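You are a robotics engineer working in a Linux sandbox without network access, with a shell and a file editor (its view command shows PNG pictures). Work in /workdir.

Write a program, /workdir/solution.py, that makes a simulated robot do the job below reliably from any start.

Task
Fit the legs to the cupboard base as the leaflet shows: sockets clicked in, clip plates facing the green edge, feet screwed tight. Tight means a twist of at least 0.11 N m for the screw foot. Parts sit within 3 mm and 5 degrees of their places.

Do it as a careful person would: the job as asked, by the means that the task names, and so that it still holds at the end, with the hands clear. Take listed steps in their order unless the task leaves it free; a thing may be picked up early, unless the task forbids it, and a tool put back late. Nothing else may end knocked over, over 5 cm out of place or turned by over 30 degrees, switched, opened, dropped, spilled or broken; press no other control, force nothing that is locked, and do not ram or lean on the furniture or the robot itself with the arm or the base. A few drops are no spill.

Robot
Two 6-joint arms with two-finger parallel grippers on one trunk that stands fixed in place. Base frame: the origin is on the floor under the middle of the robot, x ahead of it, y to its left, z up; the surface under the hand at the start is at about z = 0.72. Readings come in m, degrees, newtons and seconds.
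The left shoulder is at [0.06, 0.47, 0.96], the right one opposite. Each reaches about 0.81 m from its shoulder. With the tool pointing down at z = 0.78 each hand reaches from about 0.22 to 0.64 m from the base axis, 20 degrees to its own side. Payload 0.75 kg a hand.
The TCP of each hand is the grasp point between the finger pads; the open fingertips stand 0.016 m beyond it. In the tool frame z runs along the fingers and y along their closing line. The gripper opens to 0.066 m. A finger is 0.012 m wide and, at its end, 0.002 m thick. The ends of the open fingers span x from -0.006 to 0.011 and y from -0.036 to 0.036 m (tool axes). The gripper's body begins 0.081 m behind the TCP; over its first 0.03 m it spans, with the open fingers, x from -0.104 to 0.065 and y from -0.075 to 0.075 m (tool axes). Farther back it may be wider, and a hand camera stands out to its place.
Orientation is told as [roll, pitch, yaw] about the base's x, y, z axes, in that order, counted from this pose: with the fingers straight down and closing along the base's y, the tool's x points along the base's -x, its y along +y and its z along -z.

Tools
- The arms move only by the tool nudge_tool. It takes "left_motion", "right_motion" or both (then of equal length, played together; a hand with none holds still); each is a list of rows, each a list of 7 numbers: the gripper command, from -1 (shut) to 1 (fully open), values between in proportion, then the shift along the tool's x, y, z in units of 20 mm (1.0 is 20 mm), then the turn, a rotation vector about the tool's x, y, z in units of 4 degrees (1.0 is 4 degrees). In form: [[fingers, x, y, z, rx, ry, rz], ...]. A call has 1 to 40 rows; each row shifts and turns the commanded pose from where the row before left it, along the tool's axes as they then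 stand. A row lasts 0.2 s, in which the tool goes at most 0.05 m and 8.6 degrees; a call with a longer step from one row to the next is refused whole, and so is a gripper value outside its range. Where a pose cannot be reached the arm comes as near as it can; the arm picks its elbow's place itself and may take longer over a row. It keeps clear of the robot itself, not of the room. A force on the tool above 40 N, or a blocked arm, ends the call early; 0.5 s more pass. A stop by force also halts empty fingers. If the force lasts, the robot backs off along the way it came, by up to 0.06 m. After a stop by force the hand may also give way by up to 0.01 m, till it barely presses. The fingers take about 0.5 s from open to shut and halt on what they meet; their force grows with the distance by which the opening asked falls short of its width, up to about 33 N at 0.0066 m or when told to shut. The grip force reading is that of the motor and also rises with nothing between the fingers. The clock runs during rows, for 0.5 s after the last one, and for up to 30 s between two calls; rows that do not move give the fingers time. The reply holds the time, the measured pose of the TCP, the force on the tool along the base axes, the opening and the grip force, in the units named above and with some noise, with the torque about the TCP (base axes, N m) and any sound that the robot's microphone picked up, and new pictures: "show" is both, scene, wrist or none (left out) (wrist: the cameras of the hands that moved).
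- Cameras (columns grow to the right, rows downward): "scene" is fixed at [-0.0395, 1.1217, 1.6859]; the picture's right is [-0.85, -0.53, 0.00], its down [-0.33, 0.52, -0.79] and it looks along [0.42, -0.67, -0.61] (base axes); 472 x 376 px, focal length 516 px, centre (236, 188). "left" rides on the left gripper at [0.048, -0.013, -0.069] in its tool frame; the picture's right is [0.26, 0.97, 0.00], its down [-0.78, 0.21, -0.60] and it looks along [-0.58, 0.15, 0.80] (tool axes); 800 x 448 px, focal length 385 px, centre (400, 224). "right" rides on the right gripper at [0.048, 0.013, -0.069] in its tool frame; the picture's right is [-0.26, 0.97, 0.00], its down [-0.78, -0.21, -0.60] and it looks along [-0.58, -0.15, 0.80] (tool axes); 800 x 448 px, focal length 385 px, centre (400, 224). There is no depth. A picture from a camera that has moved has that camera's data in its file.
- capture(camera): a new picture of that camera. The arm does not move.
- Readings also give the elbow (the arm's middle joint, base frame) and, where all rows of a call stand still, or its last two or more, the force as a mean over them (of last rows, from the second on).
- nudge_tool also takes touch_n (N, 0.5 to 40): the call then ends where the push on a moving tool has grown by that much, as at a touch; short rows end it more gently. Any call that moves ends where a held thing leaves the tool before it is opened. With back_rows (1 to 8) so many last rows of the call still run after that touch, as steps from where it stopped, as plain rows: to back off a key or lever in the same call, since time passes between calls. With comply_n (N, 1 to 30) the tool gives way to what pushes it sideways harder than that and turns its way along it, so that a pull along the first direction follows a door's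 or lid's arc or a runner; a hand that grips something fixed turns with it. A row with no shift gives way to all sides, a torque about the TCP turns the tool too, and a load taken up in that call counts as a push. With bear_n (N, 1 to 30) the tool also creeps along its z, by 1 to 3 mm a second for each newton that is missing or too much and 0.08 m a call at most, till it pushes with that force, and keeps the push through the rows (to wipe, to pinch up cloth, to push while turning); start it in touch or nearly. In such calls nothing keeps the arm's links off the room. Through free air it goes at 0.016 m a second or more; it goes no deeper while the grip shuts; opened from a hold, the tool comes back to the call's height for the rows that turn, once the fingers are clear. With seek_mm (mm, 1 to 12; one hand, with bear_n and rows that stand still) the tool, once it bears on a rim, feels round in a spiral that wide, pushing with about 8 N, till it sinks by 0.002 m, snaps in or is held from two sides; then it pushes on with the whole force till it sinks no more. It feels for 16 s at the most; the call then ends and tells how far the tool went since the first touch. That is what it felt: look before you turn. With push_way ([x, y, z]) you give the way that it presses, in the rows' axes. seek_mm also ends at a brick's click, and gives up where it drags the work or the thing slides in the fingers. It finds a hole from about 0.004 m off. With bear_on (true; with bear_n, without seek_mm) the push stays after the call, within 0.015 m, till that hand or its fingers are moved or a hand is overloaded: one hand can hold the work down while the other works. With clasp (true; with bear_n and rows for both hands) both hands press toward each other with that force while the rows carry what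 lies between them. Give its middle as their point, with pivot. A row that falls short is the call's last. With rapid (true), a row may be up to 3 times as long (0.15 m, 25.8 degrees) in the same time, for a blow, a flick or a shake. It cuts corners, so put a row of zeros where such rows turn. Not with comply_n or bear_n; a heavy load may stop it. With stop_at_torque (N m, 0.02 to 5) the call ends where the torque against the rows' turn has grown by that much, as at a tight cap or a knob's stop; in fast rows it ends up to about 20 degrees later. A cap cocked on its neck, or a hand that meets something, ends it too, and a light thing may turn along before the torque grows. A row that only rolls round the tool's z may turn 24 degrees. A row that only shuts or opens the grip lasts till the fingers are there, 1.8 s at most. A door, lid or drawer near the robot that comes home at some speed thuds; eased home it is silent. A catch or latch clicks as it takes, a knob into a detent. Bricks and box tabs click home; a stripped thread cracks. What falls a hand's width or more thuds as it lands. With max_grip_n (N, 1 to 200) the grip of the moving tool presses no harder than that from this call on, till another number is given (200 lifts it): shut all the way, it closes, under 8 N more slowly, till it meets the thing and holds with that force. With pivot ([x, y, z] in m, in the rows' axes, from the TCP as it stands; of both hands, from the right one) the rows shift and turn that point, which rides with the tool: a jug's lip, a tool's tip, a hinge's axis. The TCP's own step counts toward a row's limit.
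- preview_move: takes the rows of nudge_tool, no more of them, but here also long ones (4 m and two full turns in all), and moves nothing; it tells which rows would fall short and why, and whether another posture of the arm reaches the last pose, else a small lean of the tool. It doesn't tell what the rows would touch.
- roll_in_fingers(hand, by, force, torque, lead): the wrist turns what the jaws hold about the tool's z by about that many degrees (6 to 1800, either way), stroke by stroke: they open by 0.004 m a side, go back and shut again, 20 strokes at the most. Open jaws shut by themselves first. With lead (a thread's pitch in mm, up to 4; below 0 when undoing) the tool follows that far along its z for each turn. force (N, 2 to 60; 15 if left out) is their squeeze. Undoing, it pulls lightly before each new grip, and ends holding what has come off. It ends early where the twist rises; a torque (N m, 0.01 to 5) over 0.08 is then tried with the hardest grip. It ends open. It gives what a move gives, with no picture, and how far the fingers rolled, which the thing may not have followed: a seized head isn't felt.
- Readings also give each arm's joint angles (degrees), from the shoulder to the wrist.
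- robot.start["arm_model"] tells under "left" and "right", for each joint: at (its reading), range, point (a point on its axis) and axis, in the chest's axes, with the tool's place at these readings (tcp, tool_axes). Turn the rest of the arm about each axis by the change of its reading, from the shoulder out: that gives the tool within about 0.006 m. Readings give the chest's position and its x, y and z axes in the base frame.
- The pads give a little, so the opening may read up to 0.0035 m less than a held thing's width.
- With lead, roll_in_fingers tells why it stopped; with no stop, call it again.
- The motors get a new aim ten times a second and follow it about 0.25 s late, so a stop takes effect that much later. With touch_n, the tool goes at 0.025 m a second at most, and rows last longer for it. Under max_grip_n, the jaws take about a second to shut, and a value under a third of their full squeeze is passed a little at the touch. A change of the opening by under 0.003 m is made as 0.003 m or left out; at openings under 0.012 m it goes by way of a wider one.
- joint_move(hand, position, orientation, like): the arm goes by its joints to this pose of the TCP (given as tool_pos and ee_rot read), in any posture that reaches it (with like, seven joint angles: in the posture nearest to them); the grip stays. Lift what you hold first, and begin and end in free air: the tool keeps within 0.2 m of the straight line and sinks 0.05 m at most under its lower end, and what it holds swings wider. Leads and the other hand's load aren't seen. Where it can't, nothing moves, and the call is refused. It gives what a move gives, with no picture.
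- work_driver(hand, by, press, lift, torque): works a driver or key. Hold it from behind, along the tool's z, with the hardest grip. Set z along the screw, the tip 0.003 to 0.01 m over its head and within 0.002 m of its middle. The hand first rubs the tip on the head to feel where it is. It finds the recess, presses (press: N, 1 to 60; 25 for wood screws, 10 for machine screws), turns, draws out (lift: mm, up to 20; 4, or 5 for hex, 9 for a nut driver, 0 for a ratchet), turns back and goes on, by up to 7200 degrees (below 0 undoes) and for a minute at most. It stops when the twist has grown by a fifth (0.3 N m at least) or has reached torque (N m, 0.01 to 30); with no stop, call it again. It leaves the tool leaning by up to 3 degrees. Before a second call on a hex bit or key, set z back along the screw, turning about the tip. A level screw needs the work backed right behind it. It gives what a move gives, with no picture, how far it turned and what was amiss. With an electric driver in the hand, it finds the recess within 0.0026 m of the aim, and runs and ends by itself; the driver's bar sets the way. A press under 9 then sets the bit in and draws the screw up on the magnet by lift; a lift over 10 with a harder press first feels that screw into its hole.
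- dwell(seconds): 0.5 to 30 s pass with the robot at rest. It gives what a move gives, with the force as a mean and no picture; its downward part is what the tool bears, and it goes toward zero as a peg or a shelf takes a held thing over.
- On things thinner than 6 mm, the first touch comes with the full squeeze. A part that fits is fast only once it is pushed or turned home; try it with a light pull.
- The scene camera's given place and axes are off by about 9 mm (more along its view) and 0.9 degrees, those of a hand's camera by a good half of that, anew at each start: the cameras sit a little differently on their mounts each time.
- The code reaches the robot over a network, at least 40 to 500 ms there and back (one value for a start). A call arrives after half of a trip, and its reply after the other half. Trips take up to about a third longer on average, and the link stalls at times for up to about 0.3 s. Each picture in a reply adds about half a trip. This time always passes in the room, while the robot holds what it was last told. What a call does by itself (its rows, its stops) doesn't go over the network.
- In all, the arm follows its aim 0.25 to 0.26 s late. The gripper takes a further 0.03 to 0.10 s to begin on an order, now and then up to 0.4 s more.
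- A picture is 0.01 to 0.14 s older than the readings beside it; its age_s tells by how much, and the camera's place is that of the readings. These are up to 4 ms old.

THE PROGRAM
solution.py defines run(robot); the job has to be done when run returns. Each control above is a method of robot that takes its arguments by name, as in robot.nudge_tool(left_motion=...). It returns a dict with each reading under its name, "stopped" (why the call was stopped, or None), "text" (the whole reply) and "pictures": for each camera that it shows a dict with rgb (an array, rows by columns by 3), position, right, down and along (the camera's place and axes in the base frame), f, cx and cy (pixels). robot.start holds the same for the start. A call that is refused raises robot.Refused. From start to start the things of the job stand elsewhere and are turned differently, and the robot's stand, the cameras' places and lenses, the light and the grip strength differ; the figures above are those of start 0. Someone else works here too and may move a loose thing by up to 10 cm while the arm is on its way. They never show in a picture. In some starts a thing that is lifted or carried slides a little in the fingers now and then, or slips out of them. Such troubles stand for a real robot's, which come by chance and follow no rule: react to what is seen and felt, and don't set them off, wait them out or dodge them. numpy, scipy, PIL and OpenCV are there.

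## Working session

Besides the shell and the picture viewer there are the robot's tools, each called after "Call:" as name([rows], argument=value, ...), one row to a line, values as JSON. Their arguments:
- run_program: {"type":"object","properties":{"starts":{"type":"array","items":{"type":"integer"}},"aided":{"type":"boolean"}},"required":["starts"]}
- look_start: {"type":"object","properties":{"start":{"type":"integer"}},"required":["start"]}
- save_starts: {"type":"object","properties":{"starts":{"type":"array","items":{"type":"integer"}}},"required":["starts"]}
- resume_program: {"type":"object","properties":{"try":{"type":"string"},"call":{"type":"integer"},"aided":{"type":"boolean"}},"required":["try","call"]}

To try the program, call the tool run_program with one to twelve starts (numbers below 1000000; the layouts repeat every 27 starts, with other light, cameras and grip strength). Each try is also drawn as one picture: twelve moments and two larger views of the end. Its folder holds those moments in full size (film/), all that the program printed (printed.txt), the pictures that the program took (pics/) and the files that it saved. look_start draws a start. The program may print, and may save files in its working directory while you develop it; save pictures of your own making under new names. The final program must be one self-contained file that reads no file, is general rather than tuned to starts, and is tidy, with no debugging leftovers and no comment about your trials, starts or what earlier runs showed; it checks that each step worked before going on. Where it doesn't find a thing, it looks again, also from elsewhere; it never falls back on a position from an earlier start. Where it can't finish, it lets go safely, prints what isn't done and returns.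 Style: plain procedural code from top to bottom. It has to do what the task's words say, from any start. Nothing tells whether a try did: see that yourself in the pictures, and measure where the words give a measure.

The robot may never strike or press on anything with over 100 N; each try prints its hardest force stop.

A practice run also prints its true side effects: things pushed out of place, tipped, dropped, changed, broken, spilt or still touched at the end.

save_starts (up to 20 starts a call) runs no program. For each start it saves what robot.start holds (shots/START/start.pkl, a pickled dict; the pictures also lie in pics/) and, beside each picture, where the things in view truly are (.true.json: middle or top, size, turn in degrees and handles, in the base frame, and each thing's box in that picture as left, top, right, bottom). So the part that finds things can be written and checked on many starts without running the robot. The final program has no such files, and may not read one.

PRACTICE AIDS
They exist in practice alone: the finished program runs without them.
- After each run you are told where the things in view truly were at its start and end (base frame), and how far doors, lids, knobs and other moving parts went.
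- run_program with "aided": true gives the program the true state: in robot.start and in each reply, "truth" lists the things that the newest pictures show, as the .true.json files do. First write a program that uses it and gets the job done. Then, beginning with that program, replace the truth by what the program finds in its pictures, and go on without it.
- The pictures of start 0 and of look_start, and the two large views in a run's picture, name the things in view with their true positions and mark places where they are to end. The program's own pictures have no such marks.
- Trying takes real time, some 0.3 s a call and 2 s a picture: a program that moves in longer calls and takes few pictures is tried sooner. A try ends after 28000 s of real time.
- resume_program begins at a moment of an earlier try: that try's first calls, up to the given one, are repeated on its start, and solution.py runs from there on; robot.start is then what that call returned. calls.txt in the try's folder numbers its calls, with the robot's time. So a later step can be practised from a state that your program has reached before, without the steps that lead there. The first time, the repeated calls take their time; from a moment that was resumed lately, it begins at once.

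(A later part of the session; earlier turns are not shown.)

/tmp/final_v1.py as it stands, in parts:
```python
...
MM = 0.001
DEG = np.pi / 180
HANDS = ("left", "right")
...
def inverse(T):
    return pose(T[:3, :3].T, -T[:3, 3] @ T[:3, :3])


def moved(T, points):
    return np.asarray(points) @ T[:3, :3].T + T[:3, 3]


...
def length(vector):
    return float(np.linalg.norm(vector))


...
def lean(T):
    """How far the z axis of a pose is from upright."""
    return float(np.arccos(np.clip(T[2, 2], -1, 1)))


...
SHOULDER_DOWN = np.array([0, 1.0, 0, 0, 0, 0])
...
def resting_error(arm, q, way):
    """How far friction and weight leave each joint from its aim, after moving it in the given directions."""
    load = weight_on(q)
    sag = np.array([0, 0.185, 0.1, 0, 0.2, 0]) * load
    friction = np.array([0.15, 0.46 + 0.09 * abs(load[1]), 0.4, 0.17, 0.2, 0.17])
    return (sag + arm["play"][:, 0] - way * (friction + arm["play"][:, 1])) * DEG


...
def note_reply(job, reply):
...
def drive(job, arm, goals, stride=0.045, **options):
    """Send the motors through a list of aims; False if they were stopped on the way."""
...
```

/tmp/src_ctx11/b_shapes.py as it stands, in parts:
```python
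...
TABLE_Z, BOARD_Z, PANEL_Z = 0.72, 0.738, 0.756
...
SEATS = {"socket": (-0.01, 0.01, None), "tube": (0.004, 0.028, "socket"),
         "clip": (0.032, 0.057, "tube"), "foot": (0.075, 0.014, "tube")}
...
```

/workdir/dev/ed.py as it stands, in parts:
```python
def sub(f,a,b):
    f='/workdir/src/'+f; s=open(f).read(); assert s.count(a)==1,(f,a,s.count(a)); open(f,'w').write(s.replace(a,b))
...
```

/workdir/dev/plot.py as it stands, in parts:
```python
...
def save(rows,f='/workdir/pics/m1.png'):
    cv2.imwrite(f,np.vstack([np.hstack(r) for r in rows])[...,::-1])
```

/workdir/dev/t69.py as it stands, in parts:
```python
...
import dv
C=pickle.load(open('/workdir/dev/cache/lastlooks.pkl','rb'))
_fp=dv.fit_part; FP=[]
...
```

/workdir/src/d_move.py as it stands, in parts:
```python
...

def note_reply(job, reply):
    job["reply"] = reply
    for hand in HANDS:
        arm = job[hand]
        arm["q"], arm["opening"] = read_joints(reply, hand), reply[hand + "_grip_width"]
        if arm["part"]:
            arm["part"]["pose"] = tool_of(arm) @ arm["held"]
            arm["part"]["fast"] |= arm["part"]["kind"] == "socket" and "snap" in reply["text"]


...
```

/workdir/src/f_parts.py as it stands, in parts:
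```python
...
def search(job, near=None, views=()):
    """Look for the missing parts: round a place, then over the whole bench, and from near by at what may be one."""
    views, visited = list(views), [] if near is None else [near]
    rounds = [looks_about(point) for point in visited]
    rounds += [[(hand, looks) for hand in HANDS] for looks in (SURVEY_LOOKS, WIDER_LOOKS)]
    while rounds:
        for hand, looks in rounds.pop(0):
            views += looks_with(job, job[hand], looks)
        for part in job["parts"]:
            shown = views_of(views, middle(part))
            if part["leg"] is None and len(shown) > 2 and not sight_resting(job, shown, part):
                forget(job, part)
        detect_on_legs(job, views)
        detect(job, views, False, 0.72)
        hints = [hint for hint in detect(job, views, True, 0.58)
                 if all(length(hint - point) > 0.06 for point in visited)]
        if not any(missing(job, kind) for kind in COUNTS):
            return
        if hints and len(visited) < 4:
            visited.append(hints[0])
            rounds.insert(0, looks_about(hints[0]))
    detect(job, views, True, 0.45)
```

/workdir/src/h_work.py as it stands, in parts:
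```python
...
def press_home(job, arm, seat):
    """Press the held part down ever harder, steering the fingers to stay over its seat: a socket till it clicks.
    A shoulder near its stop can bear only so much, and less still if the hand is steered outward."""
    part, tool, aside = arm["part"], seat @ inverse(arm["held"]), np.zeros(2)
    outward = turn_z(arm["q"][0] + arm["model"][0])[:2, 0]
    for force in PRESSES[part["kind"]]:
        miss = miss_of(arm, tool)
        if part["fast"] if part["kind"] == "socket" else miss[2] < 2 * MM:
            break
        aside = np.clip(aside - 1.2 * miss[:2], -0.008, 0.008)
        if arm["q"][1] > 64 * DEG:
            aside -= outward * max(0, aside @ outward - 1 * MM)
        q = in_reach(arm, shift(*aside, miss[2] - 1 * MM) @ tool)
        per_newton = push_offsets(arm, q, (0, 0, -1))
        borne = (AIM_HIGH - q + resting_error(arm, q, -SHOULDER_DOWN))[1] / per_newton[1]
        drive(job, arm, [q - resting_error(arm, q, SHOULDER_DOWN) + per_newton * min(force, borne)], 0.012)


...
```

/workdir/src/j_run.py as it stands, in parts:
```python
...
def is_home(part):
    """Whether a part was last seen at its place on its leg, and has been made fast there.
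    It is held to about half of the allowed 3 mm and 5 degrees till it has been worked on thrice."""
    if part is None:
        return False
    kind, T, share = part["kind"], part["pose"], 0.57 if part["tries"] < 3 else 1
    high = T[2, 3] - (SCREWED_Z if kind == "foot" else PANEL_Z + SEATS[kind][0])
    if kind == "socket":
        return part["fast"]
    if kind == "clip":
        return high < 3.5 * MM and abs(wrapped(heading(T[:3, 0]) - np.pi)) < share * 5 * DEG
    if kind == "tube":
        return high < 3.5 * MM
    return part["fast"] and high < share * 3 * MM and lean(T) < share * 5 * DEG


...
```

```bash
cd /workdir; cat dev/log.py; ls runs/028_start131 | head; ls runs/027_start131; tail -3 runs/027_start131/calls.txt; python - <<'EOF'
from PIL import Image
ims=[Image.open(f'runs/027_start131/pics/{n}.png').convert('RGB') for n in ('146_left','150_right','171_right','174_right')]
W=Image.new('RGB',(1600,896))
for i,im in enumerate(ims): W.paste(im,((i%2)*800,(i//2)*448))
W.save('/tmp/m131.png')
EOF
```

```text
# ---- development logging (not part of the final program)
import pickle, time, sys, traceback
np.set_printoptions(suppress=True, linewidth=250, precision=1)
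LOG=[]; FITS=[]; ALLTRUE={}; TR={'yb':None,'things':[]}; KN={'leg tube':'tube','leg socket':'socket','screw foot':'foot','plinth clip':'clip'}
HALF={'socket':(0,0,.021),'tube':(0,0,.0425),'foot':(0,0,.023),'clip':(.0065,0,.013)}
def say(*a):
    with open('say.txt','a') as f: print(*a,file=f)
def chain(n=2):
    f=sys._getframe(n); out=[]
    while f and f.f_code.co_name not in ('run','fit_one'):
        if not f.f_code.co_name.startswith(('w_','<')) and f.f_code.co_name not in ('drive','follow','send'): out.append(f.f_code.co_name)
        f=f.f_back
    return '<'.join(out[:3])
def note_truth(r):
    if r.get('truth'):
        for t in r['truth']:
            if 'panel' in t['name'] and TR['yb'] is None: TR['yb']=t['centre'][1]; TR['xb']=t['centre'][0]
        if TR['yb'] is not None:
            for t in r['truth']:
                if t['name'] in KN:
                    c=np.array(t['centre'])-[TR['xb'],TR['yb'],0]; ALLTRUE[(t['name'],*(c*50).round())]=(KN[t['name']],c,t['yaw'],t['tilt'],len(LOG))
        if TR['yb'] is not None: TR['things']=[(KN[t['name']],np.array(t['centre'])-[TR['xb'],TR['yb'],0],t['yaw'],t['tilt']) for t in r['truth'] if t['name'] in KN]
def true_of(kind,T):
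    c=moved(T,HALF[kind]); ts=[t for t in TR['things'] if t[0]==kind]
    if not ts: return ''
    t=min(ts,key=lambda t:length(t[1]-c))
    return f"TRUE {(t[1]*1e3).round().astype(int)} tilt {t[3]} yaw {t[2]} err {(c-t[1])*1e3}"+(f" dyaw {wrapped(heading(T[:3,0])-(t[2]-90)*DEG)/DEG:.0f}" if kind=='clip' else '')
def wrap(name):
    def deco(w):
        old=globals()[name]; globals()[name]=lambda *a,**k: w(old,*a,**k)
    return deco
@wrap('send')
def w_send(old,job,arm,rows,**o):
    c=chain(3)
    dropped=False
    if DEV.get('drop') and c.startswith('travel<hover_over') and arm['part'] and len(rows)>8 and not arm['part'].get('tested'):
        arm['part']['tested']=True; k=arm['part']['kind']; n=DEV.setdefault('dropped',{}).get(k,0)
        rng=DEV.setdefault('rng',np.random.default_rng(int(abs(job['left']['mount'][0,3])*1e9)%10**6+DEV.get('seed',0)))
        if rng.random()<DEV['drop'][k] and n<DEV.get('most',2):
            DEV['dropped'][k]=n+1; at=rng.integers(1,min(len(rows)-3,DEV.get('late',9))); rows=[list(r) for r in rows[:at+2]]+[[1.0]+[0.0]*6]*2+[[-1.0]+[0.0]*6]; o={}
            for r in rows[at:at+2]: r[0]=1.0
            say('DROP',k,'row',at); dropped=True
    q0=arm['q'].copy(); r=old(job,arm,rows,**o); h=arm['hand']; note_truth(r)
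    if dropped: r['stopped']='forced drop'
    ex=[l[:150] for l in r['text'].split('\n') if not l.startswith(('t:','left_','right_','chest','left joints','right joints'))]
    LOG.append(dict({k:v for k,v in r.items() if k not in('pictures','text')},mount=arm['mount'],hand=h,tag=c,model=arm['model'].copy(),q=arm['q'].copy(),aim=None,n=len(rows),ex=ex))
    say(f"#{len(LOG)} {c} {h[0]} t{r['t']:.0f} n{len(rows)}",moved(tool_of(arm),PAD)*1e3,'q',(arm['q']/DEG).round().astype(int),'F',np.round(r[h+'_wrist_force']).astype(int),'w%.1f'%(r[h+'_grip_width']*1e3),*(['low',arm['part']['pose'][:3,3]*1e3] if arm['part'] else []),r['stopped'] or '',ex or '')
    if DEV.get('states') and 'show' in o and c.startswith(('draw_back','travel<look')): pickle.dump({k:v for k,v in job.items() if k not in('robot','reply','bare')},open(f'state{len(LOG)}.pkl','wb'))
    return r
@wrap('restate_aim')
def w_restate(old,job,arm):
    q0=arm['q'].copy(); r0=job['reply']; old(job,arm); r=job['reply']; h=arm['hand']
    if not (LOG and LOG[-1]['t']==r['t']): LOG.append(dict({k:v for k,v in r.items() if k not in('pictures','text')},hand=h,tag='restate',q=arm['q'].copy(),aim=arm['aim'].copy(),ex=[]))
    note_truth(r); say(f"#{len(LOG)} restate t{r['t']:.0f} moved",((arm['q']-q0)/DEG).round(1),r['stopped'] or '')
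@wrap('stroke')
def w_stroke(old,job,arm,tools,press):
    ok=old(job,arm,tools,press); c=moved(tools[0],PAD); ts={t[0]:t for t in TR['things'] if length(t[1][:2]-c[:2])<.03}
    say('  STROKE',press,round(ok/DEG),*[f"{k} z{t[1][2]*1e3:.0f} y{t[2]:.0f} t{t[3]}" for k,t in sorted(ts.items()) if k!='socket'],'rel',(ts['foot'][2]-ts['tube'][2])%360 if 'tube' in ts and 'foot' in ts else ''); return ok
@wrap('drive')
def w_drive(old,job,arm,aims,*a,**o):
    r=old(job,arm,aims,*a,**o)
    if LOG: LOG[-1]['aim']=arm['aim'].copy()
    return r
@wrap('fit_part')
def w_fit_part(old,views,kind,T,*a,**k):
    f=old(views,kind,T,*a,**k); TR.setdefault('fits',[]).append(f); return f
@wrap('sight_part')
def w_sight_part(old,job,views,part,starts,spread,frame=None,*a,**k):
    T0=part['pose'].copy(); TR['fits']=[]; ok=old(job,views,part,starts,spread,frame,*a,**k); c=chain(3)
    f=([f for f in TR['fits'] if f['pose'] is part['pose']] or [max(TR['fits'],key=lambda f:f['worth'])])[0]
    mv=np.r_[(moved(f['pose'],HALF[part['kind']])-moved(T0,HALF[part['kind']]))*1e3,to_step(f['pose']@inverse(T0))[3:]/DEG]
    if 'search' not in c or not ok:
        say(f"  see {c} {part['kind']} leg {part['leg']} {'ok' if ok else 'FAILED'} worth {f['worth']:.2f} {f['on_edge']}/{f['in_sight']} moved",mv,f"lean {lean(f['pose'])/DEG:.1f}",true_of(part['kind'],f['pose']))
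    if len(views)==1:
        v=views[0]; FITS.append(dict(call=len(LOG),tag=c,kind=part['kind'],leg=part['leg'],before=T0,after=f['pose'],ok=ok,worth=f['worth'],spread=spread,frame=frame,starts=starts,truth=list(TR['things']),parts=[dict(p) for p in job['parts'] if p is not part],
            view=dict({k:v[k] for k in('camera','f','centre','q','opening','hand')},jpg=cv2.imencode('.jpg',v['rgb'],[1,96,cv2.IMWRITE_JPEG_SAMPLING_FACTOR,cv2.IMWRITE_JPEG_SAMPLING_FACTOR_444])[1],hid=cv2.imencode('.png',v['hidden'])[1])))
    return ok
@wrap('plan_move')
def w_plan_move(old,job,kind,goal):
    t0=time.process_time(); p=old(job,kind,goal)
    DEV['none']=0 if p else DEV.get('none',0)+1
    if not p: pickle.dump({k:v for k,v in job.items() if k not in('robot','reply','bare')},open(f'none{len(LOG)}.pkl','wb'))
    if DEV['none']>1 and DEV.get('drop'): DEV['none']=0; say('PLAN NONE twice'); raise Skip()
    say('PLAN',kind,goal[:2,3]*1e3,'cpu %.1f'%(time.process_time()-t0),*([p['key'][0],'cost %.1f'%p['cost'],'w%.0f'%(p['grasp']['width']*1e3)+'m'*(p['key'][1]>=len(grasps(kind,False))),'tilt %.0f'%(np.arccos(np.clip(-(p['part']['pose']@p['grasp']['tool'])[2,2],-1,1))/DEG),'lean %.0f'%(lean(p['part']['pose'])/DEG),'from',middle(p['part'])*1e3,'relay',None if p['relay'] is None else np.r_[moved(p['relay'],MIDDLES[kind])[:2]*1e3,lean(p['relay'])/DEG]] if p else ['NONE']))
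    return p
@wrap('search')
def w_search(old,job,near=None,views=()):
    say('SEARCH',chain(3),None if near is None else near*1e3); ok=old(job,near,views)
    say('FOUND',[k for k in COUNTS if missing(job,k)],*[f"{p['kind'][0]}{(middle(p)*1e3).round().astype(int)}{lean(p['pose'])/DEG:.0f}" for p in job['parts'] if p['leg'] is None]); return ok
def packed(v): return dict({k:v[k] for k in('camera','f','centre','q','opening','hand')},jpg=cv2.imencode('.jpg',v['rgb'],[1,96,cv2.IMWRITE_JPEG_SAMPLING_FACTOR,cv2.IMWRITE_JPEG_SAMPLING_FACTOR_444])[1],hid=cv2.imencode('.png',v['hidden'])[1])
@wrap('looks_with')
def w_looks_with(old,job,arm,looks):
    vs=old(job,arm,looks); return vs
@wrap('detect')
def w_detect(old,job,views,fallen,least):
    before=[dict(p) for p in job['parts']]; t0=time.process_time(); hints=old(job,views,fallen,least)
    if len(LOG)>45 and (len(job['parts'])>len(before) or fallen and any(missing(job,k) for k in COUNTS)):
        new=job['parts'][len(before):]
        say('  DETECT',len(LOG),len(views),'cpu %.0f'%(time.process_time()-t0),*[f"{p['kind']} lean {lean(p['pose'])/DEG:.0f} {true_of(p['kind'],p['pose'])}" for p in new])
        pickle.dump(dict(views=[packed(v) for v in views],before=before,after=[dict(p) for p in job['parts']],truth=list(ALLTRUE.values()),job={k:v for k,v in job.items() if k not in('robot','reply','bare')}),open(f'detect{len(LOG)}.pkl','wb'))
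    return hints
@wrap('plan_strokes')
def w_plan_strokes(old,job,part):
    p=old(job,part); say('STROKES',part['leg'],p[0],'tilt %.0f'%(p[1]/DEG),'span',5*len(p[2])-5); return p
@wrap('fit_one')
def w_fit_one(old,job,kind,leg):
    if (kind,leg)==DEV.get('until'): return False
    say('STEP',kind,leg); pickle.dump({k:v for k,v in job.items() if k not in('robot','reply','bare')},open(f'state{len(LOG)}.pkl','wb')); say('  state',len(LOG))
    try: ok=old(job,kind,leg)
    except Skip: ok=False
    say('DONE' if ok else 'GAVE UP',kind,leg); return ok
def resumed(robot,run,n,yb):
    job=pickle.load(open(f'/workdir/runs/{run}/state{n}.pkl','rb')); job['robot']=robot; job['reply']=robot.start; TR['yb']=yb; TR['xb']=.54
    for h in HANDS: job[h].setdefault('lasting',job[h]['model'])
    for p in job['parts']: p.setdefault('failed',[]); p.setdefault('tries',0)
    note_reply(job,robot.start); note_truth(robot.start); return job
def tells(leg):
    say('   TRUE',*[f"{t[0]}{(t[1]*1e3).round().astype(int)} yaw {t[2]} tilt {t[3]};" for t in TR['things'] if length(t[1][:2]-HOLES[leg][:2])<.03])
DEV={}
class Skip(Exception): pass
def drop_test(p,most=2,seed=0,kinds=COUNTS):
    def main(robot):
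        job={"robot": robot, "reply": robot.start, "parts": [], **{hand: new_arm(robot.start, hand) for hand in HANDS}}
        get_bearings(job)
        for kind,leg in STEPS:
            if kind in kinds and (not SEATS[kind][2] or is_home(on_leg(job,SEATS[kind][2],leg))): fit_one(job,kind,leg)
        for leg in (2,3):
            if on_leg(job,'clip',leg) and on_leg(job,'foot',leg): check_clip(job,leg)
        for h in HANDS: park(job,job[h])
        print('undone',[s for s in STEPS if not is_home(on_leg(job,*s))],DEV.get('dropped'))
    DEV.update(main=main,drop=dict(zip(COUNTS,p)),most=most,seed=seed)
def go_on(run,n,yb,steps=None):
    def main(robot):
        job=resumed(robot,run,n,yb)
        if all(fit_one(job,kind,leg) for kind,leg in steps or [s for s in STEPS if not is_home(on_leg(job,*s))]) and not steps:
            for leg in (2,3): check_clip(job,leg)
        for h in HANDS: park(job,job[h])
    DEV['main']=main
_run=run
def run(robot):
    note_truth(robot.start)
    try: DEV.get('main',_run)(robot)
    except Exception: say(traceback.format_exc()); print(traceback.format_exc()[-600:])
    finally: pickle.dump((LOG,FITS),open('log.pkl','wb'))
calls.txt
film
film.png
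log.pkl
pics
printed.txt
say.txt
solution.py
state130.pkl
state145.pkl
calls.txt
film
film.png
pics
printed.txt
solution.py
560 1133.7 s nudge_tool
561 1135.0 s joint_move
562 1139.6 s nudge_tool
```

View /tmp/m131.png

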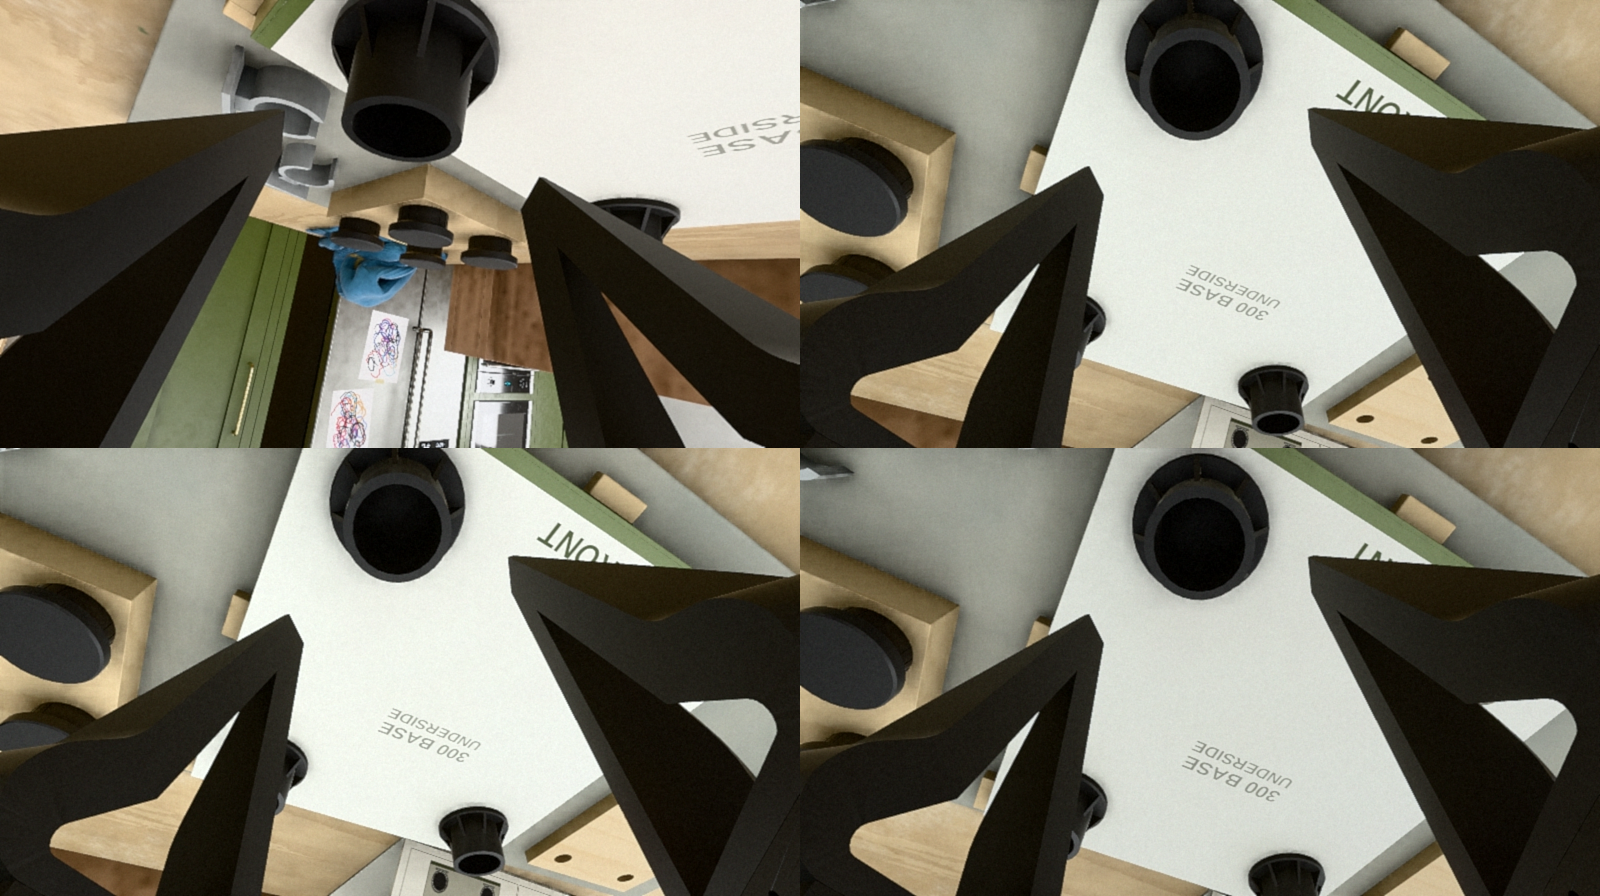

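```bash
cd /workdir; cat runs/*/say.txt | grep -i "snap" | awk '{print $2}' | sort | uniq -c | sort -rn; echo; cat runs/*/say.txt | grep -i "snap" | grep -v press_home | cut -c1-260 | head -20; echo; cat runs/*/say.txt | grep -o "\['[^]]*\]" | sed 's/[0-9.-]\+/N/g' | sort | uniq -c | sort -rn | head -20 | cut -c1-200; echo; grep -n "STEP socket 2" -A 62 runs/028_start131/say.txt | tail -48 | cut -c1-210
```

```text
     92 press_home<put_on_leg<bring
      6 press
      5 press_home<put_right
      2 press_home<put_right<put_right

27 press l t81.6 n5 [-93.8  86.1 782.7] F [-2.3, 1.3, 1.7] M [-0.28, -0.07, -0.02] w 0.0386 32.5 {'push_way': [0.2612635863455241, -0.004327217418396018, 0.9652577964664616], 'bear_n': 25, 'seek_mm': 4} stopped in row 5 (left hand): it sank and bears again, or
78 press r t195.9 n5 [-90.1  90.1 896.1] F [-5.2, -8.1, -1.9] M [0.08, -0.11, 0.02] w 0.0473 29.4 {'push_way': [0.5118392871171864, 0.02575887450949263, 0.8586949543041317], 'bear_n': 6, 'seek_mm': 4} stopped in row 5 (right hand): it sank and bears again, or 
48 press l t136.7 n5 [-80.4  74.7 858.1] F [-0.7, 1.2, 2.1] M [-0.2, -0.03, -0.04] w 0.0299 33.1 {'push_way': [0.4190601512353726, -0.002020931207712965, 0.9079562244313544], 'bear_n': 25, 'seek_mm': 4} stopped in row 5 (left hand): it sank and bears again, or
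48 press l t112.6 n3 [ 94.3  89.5 831.8] F [-2.4, 0.6, 18.9] M [-0.17, -0.18, 0.03] w 0.0308 32.7   ['heard: snap']
49 press l t116.1 n4 [-99.1  82.6 831.6] F [1.6, -1.4, 19.1] M [0.25, 0.35, 0.04] w 0.0308 33.0   ['heard: snap']
49 press l t110.1 n3 [-95.5  89.3 830.7] F [4.8, -4.3, 21.1] M [-0.15, -0.27, 0.02] w 0.0306 32.8   ['heard: snap']

   1962 ['stops so far: N, the hardest at N N']
    286 ['stops so far: N']
     99 ['heard: snap']
     29 ['heard: thud']
      8 ['stopped in row N (right hand): the torque grew by the amount asked; the commanded pose is now the measured one']
      8 ['clip']
      7 ['stopped in row N (left hand): the torque grew by the amount asked; the commanded pose is now the measured one']
      7 ['fingers rolled: N', 'strokes: N']
      6 ['the left tool went since the first touch: [N, N, N]
      6 ['stopped in row N (right hand): the held thing left the tool; the commanded pose is now the measured one']
      3 ['stops so far: N, the hardest at N N', 'stopped in row N (left hand): the force on the tool passed its limit at N N (the readings are from after the stop); the commanded pose is now the me']
      3 ['heard: thud', 'stops so far: N, the hardest at N N']
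      2 ['the right tool went since the first touch: [N, N, N]
      2 ['q']
      2 ['heard: snap', 'stops so far: N, the hardest at N N']
      2 ['fingers rolled: N', 'strokes: N', 'stopped: the twist at the wrist rose to the torque asked for']
      1 ['stops so far: N, the hardest at N N', 'stopped in row N (right hand): the force on the tool passed its limit at N N (the readings are from after the stop); the commanded pose is now the meas
      1 ['stops so far: N, the hardest at N N', 'stopped in row N (right hand): the force on the tool passed its limit at N N (the readings are from after the stop); the commanded pose is now the me']
      1 ['stops so far: N, the hardest at N N', 'stopped in row N (left hand): the force on the tool passed its limit at N N (the readings are from after the stop); the commanded pose is now the mea']
      1 ['stops so far: N', 'stopped in row N (left hand): the arm was blocked; the commanded pose is now the measured one']

131-#102 carry_to<put_on_leg<bring l t294 n4 [-95.4 -89.  792.9] q [-57  65  39  -2  38   7] F [-7 12  1] w38.8 low [-96.3 -87.4 759.4]  
132-#103 carry_to<put_on_leg<bring l t295 n4 [-93.7 -91.9 786.8] q [-57  67  38  -2  37   7] F [-7 11  6] w38.8 low [-94.3 -90.7 753.2]  
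133-#104 press_home<put_on_leg<bring l t297 n4 [-96.8 -87.6 782.2] q [-57  66  40  -2  37   8] F [ 6 -9 14] w38.8 low [-97.6 -86.  748.6]  
134-#105 press_home<put_on_leg<bring l t298 n2 [-96.9 -87.5 781.8] q [-57  66  39  -2  38   8] F [-6  8 20] w38.8 low [-97.9 -85.6 748.3]  
135-#106 press_home<put_on_leg<bring l t299 n1 [-96.7 -87.6 780.8] q [-57  67  39  -2  38   8] F [-5  7 21] w38.8 low [-97.8 -85.6 747.3]  
136-#107 press_home<put_on_leg<bring l t300 n1 [-96.6 -87.7 780.7] q [-57  67  38  -2  38   8] F [-2  1 22] w38.8 low [-97.7 -85.6 747.2]  
137-#108 press_home<put_on_leg<bring l t302 n1 [-96.7 -87.2 779.8] q [-57  67  38  -2  38   8] F [  8 -16  20] w39.0 low [-97.8 -85.2 746.3]  
138-#109 press_home<put_on_leg<bring l t302 n1 [-96.8 -87.1 779.4] q [-57  67  38  -2  38   8] F [ 3 -9 21] w38.8 low [-97.9 -85.  745.9]  
139-#110 press_home<put_on_leg<bring l t304 n1 [-97.  -86.6 778.3] q [-57  67  38  -2  38   8] F [  6 -12  19] w38.8 low [-98.1 -84.4 744.8]  
140-#111 press_home<put_on_leg<bring l t305 n1 [-97.2 -86.4 778. ] q [-57  67  38  -2  38   8] F [-2  1 18] w38.8 low [-98.2 -84.1 744.5]  
141-#112 press_home<put_on_leg<bring l t306 n1 [-97.2 -86.4 778. ] q [-57  67  38  -2  39   8] F [-1  1 21] w38.8 low [-98.3 -84.2 744.5]  
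142-#113 press_home<put_on_leg<bring l t307 n1 [-97.2 -86.3 778. ] q [-57  67  38  -2  38   8] F [-1  0 19] w38.8 low [-98.3 -84.1 744.5]  
143-#114 press_home<put_on_leg<bring l t308 n1 [-97.2 -86.3 777.9] q [-57  67  38  -2  38   8] F [-2  0 20] w38.8 low [-98.3 -84.1 744.4]  
144-#115 press_home<put_on_leg<bring l t309 n1 [-97.2 -86.3 777.9] q [-57  67  38  -2  38   8] F [-1  0 21] w38.8 low [-98.3 -84.1 744.4]  
145-#116 press_home<put_on_leg<bring l t310 n1 [-97.2 -86.3 777.9] q [-57  67  38  -2  38   8] F [ 3 -5 21] w38.8 low [-98.3 -84.1 744.4]  
146-#117 ease<draw_back<let_go l t312 n7 [-97.4 -86.3 777.9] q [-57  67  38  -3  39   8] F [-2  1 -3] w38.8 low [-98.6 -84.  744.4]  
147-#118 set_fingers<draw_back<let_go l t314 n1 [-97.5 -86.5 778.1] q [-57  67  38  -3  39   8] F [-2  2 -1] w59.8  
148-#119 draw_back<let_go<put_on_leg l t317 n10 [-114.6  -54.7  826.6] q [-57  52  59  -3  33   9] F [  7 -10  -2] w59.8  
149-  see sight_resting<let_go<put_on_leg socket leg 2 ok worth 0.52 137/226 moved [-0.1 -0.   3.9 -4.6 -2.9  0.9] lean 3.8 TRUE [-97 -86 770] tilt 5 yaw -149.0 err [-1.4  1.5  0.9]
150-#120 restate t318 moved [-0.   0.   0.   0.  -0.1 -0.1] 
151-#121 travel<park<travel l t324 n26 [-281.8  508.9  982.8] q [  0 -29 131   0  78   0] F [ 5 -2  1] w59.8  
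152-#122 travel<take_hold<put_right r t330 n22 [-98.8 -78.9 845.4] q [43 42 65 -4 76 -1] F [-7 -7  0] w59.6  
153-  see sight_resting<take_hold<put_right socket leg 2 ok worth 0.97 210/217 moved [ 1.7 -1.8 -1.9 -1.3 -0.7 -0.5] lean 5.3 TRUE [-97 -86 770] tilt 5 yaw -149.0 err [ 0.3 -0.3 -1. ]
154-#123 take_hold<put_right<put_right r t332 n4 [-97.1 -81.3 818.6] q [43 45 66 -6 74  1] F [2 2 2] w59.6  
155-#124 take_hold<put_right<put_right r t334 n8 [-95.9 -85.1 781.8] q [43 48 68 -6 69  1] F [1 2 2] w59.6  
156-#125 set_fingers<take_hold<put_right r t336 n1 [-96.1 -85.  781.3] q [43 48 68 -6 69  1] F [1 2 7] w38.2  
157-#126 press_home<put_right<put_right r t337 n2 [-94.8 -86.8 779.2] q [41 47 69 -1 67 -3] F [ 5  6 17] w38.0 low [-95.6 -87.8 745.9]  ['heard: snap']
158-#127 ease<draw_back<let_go r t339 n3 [-94.9 -86.5 778.8] q [41 47 69 -1 67 -3] F [1 1 0] w38.0 low [-95.8 -87.4 745.5]  
159-#128 set_fingers<draw_back<let_go r t340 n1 [-94.5 -87.  778.9] q [41 47 69 -1 67 -3] F [ 1  0 -1] w60.0  
160-#129 draw_back<let_go<put_right r t343 n10 [-93.3 -86.4 840.7] q [41 42 66 -1 75 -3] F [ 1  0 -3] w60.0  
161-  see sight_resting<let_go<put_right socket leg 2 ok worth 1.00 208/208 moved [ 0.2 -0.4 -0.6 -0.4  0.4 -0.8] lean 0.8 TRUE [-96 -88 767] tilt 1 yaw -150.0 err [ 0.4  0.3 -0.6]
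162-#130 restate t344 moved [ 0.  -0.1 -0.1  0.   0.   0. ] 
163-DONE socket 2
164-STEP socket 3
165-  state 130
166-PLAN socket [-96.  88.] cpu 0.5 left cost 0.0 w40 tilt 2 lean 2 from [ 25.3 289.9 760.3] relay None
167-#131 restate t346 moved [ 0.  -0.   0.   0.2  0.  -0. ] 
168-#132 travel<park<travel r t351 n18 [-282.5 -428.4  985.1] q [  0 -29 130   0  79   1] F [5 0 2] w60.0  
169-#133 travel<take_hold<bring l t356 n20 [ 28.  292.1 833.9] q [-23  50  52  -1  79   3] F [-10   5   0] w59.8  
170-  see sight_resting<take_hold<bring socket leg None ok worth 0.99 241/243 moved [-0.1  0.2 -0.1  0.6 -1.6 -0.6] lean 0.2 TRUE [ 25 290 761] tilt 0 yaw -90.0 err [ 0.2  0.2 -0.9]
171-#134 take_hold<bring l t357 n4 [ 23.8 291.5 805.2] q [-24  51  57   0  74   2] F [ 1 -1  2] w59.8  
172-#135 take_hold<bring l t360 n6 [ 24.3 290.1 773.5] q [-24  53  58   0  69   2] F [-1  0  3] w59.8  
173-#136 set_fingers<take_hold<bring l t361 n1 [ 24.3 290.  773.3] q [-24  53  58   0  69   2] F [0 1 7] w38.5  
174-#137 carry_to<lift<bring l t363 n3 [ 26.8 288.9 786.8] q [-24  53  57   0  70   2] F [ 9 -5 -3] w38.5 low [ 27.6 288.6 752.6]  
175-#138 carry_to<lift<bring l t364 n3 [ 23.5 290.9 804.6] q [-24  50  58   1  72   2] F [ 6 -3 -2] w38.5 low [ 24.1 290.7 770.4]  
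176-#139 travel<hover_over<put_on_leg l t368 n15 [-96.5  88.7 818.3] q [-48  55  47   1  79  -5] F [-4  4  0] w38.5 low [-95.7  88.2 784.1]  
177-  see sight_held<hover_over<put_on_leg socket leg None ok worth 0.98 324/331 moved [ 0.4 -0.2  0.2 -0.1 -0.2  0.1] lean 0.3 TRUE [-96  88 806] tilt 0 yaw -107.0 err [ 0.7 -0.  -0.7]
178-#140 carry_to<put_on_leg<bring l t371 n6 [-96.7  88.7 793.6] q [-48  57  48   0  76  -5] F [ 1 -2  3] w38.5 low [-95.8  88.  759.9]  
```

```bash
cd /workdir; cat > /tmp/t90.py <<'EOF'
import pickle,glob,sys,numpy as np
src=open('/tmp/final_v1.py').read(); exec(src)
rows=[]
for f in sorted(glob.glob('runs/0[12]*/log.pkl')):
    try: LOG,FITS=pickle.load(open(f,'rb'))
    except Exception as e: continue
    for F in FITS:
        if F['kind']=='socket' and F['leg'] is not None and F['ok']:
            T=F['after']; high=(T[2,3]-PANEL_Z-SEATS['socket'][0])*1e3
            c=moved(T,(0,0,.021)); ts=[t for t in F['truth'] if t[0]=='socket' and length(t[1][:2]-c[:2])<.02]
            snapped=any('snap' in ' '.join(L['ex']) for L in LOG[max(0,F['call']-5):F['call']])
            rows.append((f[5:-8],F['tag'][:40],round(high,1),round(lean(T)/DEG,1),round(F['worth'],2),(round(ts[0][1][2]*1e3),ts[0][3]) if ts else None,snapped))
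S=[r for r in rows if r[6]]; N=[r for r in rows if not r[6]]
print(len(S),'snapped: high',np.percentile([r[2] for r in S],[0,5,50,95,100]),'lean',np.percentile([r[3] for r in S],[0,50,90,95,100]))
for r in N: print(r)
EOF
python /tmp/t90.py; grep -n "SEATS\b" -A3 src/b_shapes.py | head -12; cat dev/ed.py
```

```text
98 snapped: high [-1.1   -0.815  0.4    1.8    2.   ] lean [0.1  0.8  1.73 2.   2.3 ]
('014_start4', 'sight_resting<let_go<put_on_leg', np.float64(3.7), 4.7, np.float64(0.84), (770, 6), False)
('014_start4', 'sight_resting<take_hold<press_again', np.float64(4.1), 5.1, np.float64(0.89), (770, 6), False)
('019_start0', 'sight_resting<let_go<put_on_leg', np.float64(2.0), 2.4, np.float64(0.8), (769, 3), False)
('019_start0', 'sight_resting<take_hold<put_right', np.float64(1.8), 2.5, np.float64(0.78), (769, 3), False)
('019_start4', 'sight_resting<let_go<put_on_leg', np.float64(6.0), 1.6, np.float64(0.48), (771, 2), False)
('019_start4', 'sight_resting<take_hold<put_right', np.float64(5.5), 1.6, np.float64(0.48), (771, 2), False)
('019_start4', 'sight_resting<take_hold<put_right', np.float64(4.1), 3.2, np.float64(0.82), (771, 4), False)
('019_start4', 'sight_resting<take_hold<put_right', np.float64(4.4), 3.1, np.float64(0.84), (771, 4), False)
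('019_start4', 'sight_resting<take_hold<put_right', np.float64(4.3), 3.7, np.float64(0.78), (771, 4), False)
('020_start10', 'sight_resting<take_hold<put_right', np.float64(7.4), 7.5, np.float64(0.72), (774, 8), False)
('020_start3', 'sight_resting<let_go<put_on_leg', np.float64(2.5), 2.3, np.float64(0.69), (769, 3), False)
('020_start3', 'sight_resting<take_hold<put_right', np.float64(2.3), 2.6, np.float64(0.71), (769, 3), False)
('020_start4', 'sight_resting<let_go<put_on_leg', np.float64(3.5), 4.9, np.float64(0.77), (770, 6), False)
('020_start4', 'sight_resting<take_hold<put_right', np.float64(3.2), 5.4, np.float64(0.82), (770, 6), False)
('028_start121', 'sight_resting<let_go<put_on_leg', np.float64(2.4), 2.4, np.float64(0.74), (769, 3), False)
('028_start121', 'sight_resting<take_hold<put_right', np.float64(1.6), 2.4, np.float64(0.73), (769, 3), False)
('028_start131', 'sight_resting<let_go<put_on_leg', np.float64(4.0), 3.8, np.float64(0.52), (770, 5), False)
('028_start131', 'sight_resting<take_hold<put_right', np.float64(2.1), 5.3, np.float64(0.97), (770, 5), False)
31:SEATS = {"socket": (-0.01, 0.01, None), "tube": (0.004, 0.028, "socket"),
32-         "clip": (0.032, 0.057, "tube"), "foot": (0.075, 0.014, "tube")}
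33-DRUMS = {"socket": [(0.0072, 0, 0.01), (0.029, 0.01, 0.014), (0.02, 0.014, 0.042)],
34-         "tube": [(0.016, 0, 0.085)],
def sub(f,a,b):
    f='/workdir/src/'+f; s=open(f).read(); assert s.count(a)==1,(f,a,s.count(a)); open(f,'w').write(s.replace(a,b))
def cut(f,a,b,new):
    f='/workdir/src/'+f; s=open(f).read(); i=s.index(a); j=s.index(b,i); open(f,'w').write(s[:i]+new+s[j:])
A,B,C,D,E,F,G,H,I,J='a_math.py b_shapes.py c_see.py d_move.py e_calib.py f_parts.py g_plan.py h_work.py i_screw.py j_run.py'.split()
```

```bash
cd /workdir; cat > solution.py <<'EOF'
def run(robot):
    print(robot.start["left_grip_width"], [l for l in robot.start["text"].splitlines() if not l.startswith(("left", "right", "chest"))])
EOF
```

```text
(no output)
```

Call:
resume_program(try="027_start131", call=115)

```text
start 131: the program ran to its end; ended at 323 s after 0 calls; force stops 0; side effects: none; picture: runs/033_start131/film.png
truly, at the start (base frame, m): leg tube middle [0.302, -0.042, 0.736], turned 90.0 degrees; leg tube middle [0.5, 0.285, 0.78], turned -40.0 degrees; leg tube middle [0.357, 0.159, 0.762], turned 95.0 degrees; leg tube middle [0.417, 0.25, 0.78], turned -90.0 degrees; plinth clip middle [0.431, -0.222, 0.751], turned -73.0 degrees; plinth clip middle [0.485, -0.297, 0.751], turned -10.0 degrees; leg socket middle [0.65, 0.165, 0.761], turned -90.0 degrees; leg socket middle [0.65, 0.25, 0.761], turned -90.0 degrees; leg socket middle [0.565, 0.165, 0.761], turned -90.0 degrees; leg socket middle [0.565, 0.25, 0.761], turned -90.0 degrees; screw foot middle [0.65, -0.245, 0.763], turned -90.0 degrees; screw foot middle [0.65, -0.33, 0.763], turned -90.0 degrees; screw foot middle [0.565, -0.245, 0.763], turned -90.0 degrees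; screw foot middle [0.565, -0.33, 0.763], turned -90.0 degrees; cupboard base panel middle [0.54, -0.04, 0.747], turned -90.0 degrees; leg kit board middle [0.54, -0.04, 0.742], turned -90.0 degrees
truly, at the end (base frame, m): leg tube middle [0.302, -0.042, 0.736], turned 90.0 degrees; leg tube middle [0.5, 0.285, 0.78], turned -40.0 degrees; leg tube middle [0.357, 0.159, 0.762], turned 95.0 degrees; leg tube middle [0.417, 0.25, 0.78], turned -90.0 degrees; plinth clip middle [0.431, -0.222, 0.751], turned -73.0 degrees; plinth clip middle [0.485, -0.297, 0.751], turned -10.0 degrees; leg socket middle [0.443, -0.127, 0.768], turned -148.0 degrees; leg socket middle [0.635, -0.128, 0.768], turned -135.0 degrees; leg socket middle [0.636, 0.048, 0.767], turned -163.0 degrees; leg socket middle [0.565, 0.25, 0.761], turned -90.0 degrees; screw foot middle [0.65, -0.245, 0.763], turned -90.0 degrees; screw foot middle [0.65, -0.33, 0.763], turned -90.0 degrees; screw foot middle [0.565, -0.245, 0.763], turned -90.0 degrees; screw foot middle [0.565, -0.33, 0.763], turned -90.0 degrees; cupboard base panel middle [0.54, -0.04, 0.747], turned -90.0 degrees; leg kit board middle [0.54, -0.04, 0.742], turned -90.0 degrees
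0.0598 ['t: 322.6', 'heard: snap']
```

```bash
cd /workdir; cp /tmp/final_v1.py solution.py
```

```text
(no output)
```

```bash
cd /workdir; cat > /tmp/e1.py <<'EOF'
import sys; sys.path.insert(0,'/workdir/dev')
from ed import *
sub(D,'''def note_reply(job, reply):
    job["reply"] = reply
''','''def note_reply(job, reply):
    """Take in the readings. A socket may click home in the fingers, or only as it straightens once they open."""
    job["reply"] = reply
''')
sub(D,'''            arm["part"]["fast"] |= arm["part"]["kind"] == "socket" and "snap" in reply["text"]
''','''    for part in job["parts"]:
        in_work = part["leg"] is not None or any(job[hand]["part"] is part for hand in HANDS)
        part["fast"] |= part["kind"] == "socket" and in_work and "snap" in reply["text"]
''')
sub(H,'''    part, tool, aside = arm["part"], seat @ inverse(arm["held"]), np.zeros(2)
''','''    part, tool, aside, stops = arm["part"], seat @ inverse(arm["held"]), np.zeros(2), 0
''')
sub(H,'''        if part["fast"] if part["kind"] == "socket" else miss[2] < 2 * MM:
''','''        if stops > 1 or (part["fast"] if part["kind"] == "socket" else miss[2] < 2 * MM):
''')
sub(H,'''        drive(job, arm, [q - resting_error(arm, q, SHOULDER_DOWN) + per_newton * min(force, borne)], 0.012)
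''','''        aim = q - resting_error(arm, q, SHOULDER_DOWN) + per_newton * min(force, borne)
        stops += not drive(job, arm, [aim], 0.012)
''')
sub(J,'''    It is held to about half of the allowed 3 mm and 5 degrees till it has been worked on thrice."""''',
'''    It is held to about half of the allowed 3 mm and 5 degrees till it has been worked on thrice.
    A socket must have been heard to click, or else lie quite flat after it has been pressed thrice more."""''')
sub(J,'''        return part["fast"]
    if kind == "clip":''','''        return part["fast"] or (part["tries"] >= 3 and high < 1.2 * MM and lean(T) < 1.8 * DEG)
    if kind == "clip":''')
EOF
python /tmp/e1.py; cat src/[a-w]_*.py > solution.py; python -m pyflakes solution.py; awk 'length>120' solution.py | wc -l; grep -n 'robot\.\|robot"\]' solution.py; diff /tmp/final_v1.py solution.py; cat src/g_plan.py | sed -n 150,256p
```

```text
0
538:    note_reply(job, job["robot"].nudge_tool(**{arm["hand"] + "_motion": rows}, **options))
559:    T, robot = shift(*SHOULDERS[arm["hand"]]) @ forward(arm["aim"]) @ FINGERS_DOWN, job["robot"]
562:        note_reply(job, robot.joint_move(hand=arm["hand"], position=T[:3, 3].tolist(), orientation=angles,
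564:    except robot.Refused:
1905:    job = {"robot": robot, "reply": robot.start, "parts": [], **{hand: new_arm(robot.start, hand) for hand in HANDS}}
1912:    except robot.Refused as refusal:
507a508
>     """Take in the readings. A socket may click home in the fingers, or only as it straightens once they open."""
514c515,517
<             arm["part"]["fast"] |= arm["part"]["kind"] == "socket" and "snap" in reply["text"]
---
>     for part in job["parts"]:
>         in_work = part["leg"] is not None or any(job[hand]["part"] is part for hand in HANDS)
>         part["fast"] |= part["kind"] == "socket" and in_work and "snap" in reply["text"]
1668c1671
<     part, tool, aside = arm["part"], seat @ inverse(arm["held"]), np.zeros(2)
---
>     part, tool, aside, stops = arm["part"], seat @ inverse(arm["held"]), np.zeros(2), 0
1672c1675
<         if part["fast"] if part["kind"] == "socket" else miss[2] < 2 * MM:
---
>         if stops > 1 or (part["fast"] if part["kind"] == "socket" else miss[2] < 2 * MM):
1680c1683,1684
<         drive(job, arm, [q - resting_error(arm, q, SHOULDER_DOWN) + per_newton * min(force, borne)], 0.012)
---
>         aim = q - resting_error(arm, q, SHOULDER_DOWN) + per_newton * min(force, borne)
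>         stops += not drive(job, arm, [aim], 0.012)
1862c1866,1867
<     It is held to about half of the allowed 3 mm and 5 degrees till it has been worked on thrice."""
---
>     It is held to about half of the allowed 3 mm and 5 degrees till it has been worked on thrice.
>     A socket must have been heard to click, or else lie quite flat after it has been pressed thrice more."""
1868c1873
<         return part["fast"]
---
>         return part["fast"] or (part["tries"] >= 3 and high < 1.2 * MM and lean(T) < 1.8 * DEG)
    return list(product(HANDS, range(len(grasps(kind, makeshift)))))


def options(job, maps, kind, T, keys):
    """For each hand and grasp with which a part at T can be taken or put: the cost and the tool's pose."""
    found = {}
    for hand, index in keys:
        grasp = grasps(kind, True)[index]
        if length(T[:3, 3] - job[hand]["model"][6:9]) < 0.83:
            cost, tool = cheapest(job[hand], maps, swept_points(grasp["opening"]), spun(kind, T, grasp["tool"]))
            if cost < np.inf:
                found[hand, index] = (cost + grasp["cost"] / 2, tool)
    return found


def chosen_grasp(part, taking, key):
    return dict(grasps(part["kind"], True)[key[1]], tool=inverse(part["pose"]) @ taking[key][1])


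def best_link(taking, putting, failed=()):
    """The cheapest hand and grasp that serves at both ends; those that have failed are shunned."""
    links = [(taking[key][0] + putting[key][0] + 2 * len(failed) + 3 * failed.count(key), key)
             for key in taking if key in putting]
    return min(links, default=(np.inf, None))


def relay_poses(job, kind, slant=0, spin=0, drop=0):
    """Free, level places on which a part can be set down."""
    places = []
    for x, y in RELAY_SPOTS:
        if all(length(middle(part)[:2] - (x, y)) > 0.07 for part in job["parts"]):
            for yaw in range(0, 360, 45) if kind == "clip" or slant % 180 else (0,):
                spot = shift(x, y, ground_under(np.array([x, y, 0])) + drop)
                places.append(spot @ turn_z(yaw * DEG) @ resting(kind, slant, spin))
    return places


@cache
def turning_keys(kind, rank):
    """The grasps that could also hold a part in a better way than the one of this rank."""
    def holds(T, index):
        tools = spun(kind, T, grasps(kind, True)[index]["tool"])
        return ((tools[:, 2, 2] < -0.55) & (np.abs(tools[:, 2, 1]) < 0.3)).any()

    better = [resting(kind, slant, spin) for other, slant, spin, _ in RELAYS[kind] if other < rank]
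    return [key for key in all_keys(kind, True) if any(holds(T, key[1]) for T in better)]


def onward_cost(job, maps, kind, place, rank, putting):
    """About what it will cost to take a part on from a place: straight to its goal, or by way of better places."""
    direct = best_link(options(job, maps, kind, place, putting), putting)[0]
    turning = options(job, maps, kind, place, turning_keys(kind, rank)).values() if direct > 20 * rank + 10 else []
    return min(direct, 20 * rank + 10 + min([cost for cost, _ in turning] + [30 if rank else 10]))


def plan_move(job, kind, goal):
    """Which loose part to take and how. Where no single grasp brings one to the goal, "relay" is where to put it."""
    loose = [part for part in job["parts"] if part["kind"] == kind and part["leg"] is None]
    maps, around = terrain(job), [terrain(job, part) for part in loose]
    putting = options(job, maps, kind, goal, all_keys(kind))
    plans = []

    def takings_by(keys):
        return [options(job, near, kind, part["pose"], keys) for part, near in zip(loose, around)]

    def consider(takings, ends, extra, place=None, drop=0):
        for part, taking in zip(loose, takings):
            cost, key = best_link(taking, ends, part["failed"])
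            if key:
                cost = cost + extra + part["waiting"] * (-3 if place is None else 3)
                plans.append({"cost": cost, "part": part, "key": key,
                              "grasp": chosen_grasp(part, taking, key), "relay": place, "drop": drop})

    def least_cost():
        return min((plan["cost"] for plan in plans), default=np.inf)

    consider(takings_by(putting), putting, 0)
    for makeshift, too_dear in ((False, 9), (True, 24)):
        takings = takings_by(all_keys(kind, makeshift)) if putting and least_cost() > too_dear else []
        for rank, slant, spin, drop in RELAYS[kind][:None if makeshift else 1]:
            for place in relay_poses(job, kind, slant, spin, drop) if any(takings) and least_cost() > 30 * rank else ():
                there = options(job, maps, kind, place, set().union(*takings))
                if there:
                    onward = 20 + 20 * rank if drop else onward_cost(job, maps, kind, place, rank, putting)
                    consider(takings, there, 4 + onward, place, drop)
    return min(plans, key=lambda plan: plan["cost"], default=None)


def travel(job, arm, q, stride=0.03, **options):
    """Go to a posture by the lowest way that clears everything."""
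    if q is not PARKED:
        park(job, job[OTHER[arm["hand"]]])
    if "guess" not in arm:
        return follow(job, arm, [q], **options)
    points = hand_points(arm["opening"])
    if arm["part"]:
        points = np.vstack([points, moved(arm["held"], np.vstack(PIECES[arm["part"]["kind"]]))])
    heights = terrain(job, arm["part"])[0]
    start, end = tool_of(arm), true_tool(arm["model"], q)
    for z in np.arange(0.8, 1.05, 0.02):
        up, down = (in_reach(arm, shift(z=max(z - T[2, 3], 0)) @ T) for T in (start, end))
        passed = np.vstack([moved(true_tool(arm["model"], up + share * (down - up)), points)
                            for share in np.linspace(0, 1, 25)])
        if (passed[:, 2] > heights_at(heights, passed) + (0.035 if arm["part"] else 0.025)).all():
            break
    path = [up] * bool(z > start[2, 3]) + [down] * bool(z > end[2, 3])
    return follow(job, arm, path + [q], stride, **options)
python3.13: No module named pyflakes
```

```bash
cd /workdir; for s in 108 113 134; do ls runs/027_start$s/film | tr '\n' ' '; echo; tail -2 runs/027_start$s/printed.txt; done; python - <<'EOF'
from PIL import Image
for s in (108,113,134):
    im=Image.open(f'runs/027_start{s}/film.png'); print(im.size)
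EOF
```

```text
00_0s.png 01_53s.png 02_92s.png 03_178s.png 04_280s.png 05_433s.png 06_600s.png 07_823s.png 08_1018s.png 09_1262s.png 10_1477s.png 11_1770s.png 
All four legs are fitted.
00_0s.png 01_53s.png 02_101s.png 03_177s.png 04_286s.png 05_445s.png 06_691s.png 07_905s.png 08_1114s.png 09_1302s.png 10_1605s.png 11_1943s.png 
All four legs are fitted.
00_0s.png 01_56s.png 02_111s.png 03_187s.png 04_296s.png 05_454s.png 06_696s.png 07_903s.png 08_1114s.png 09_1305s.png 10_1611s.png 11_1975s.png 
All four legs are fitted.
(1280, 1000)
(1280, 1000)
(1280, 1000)
```

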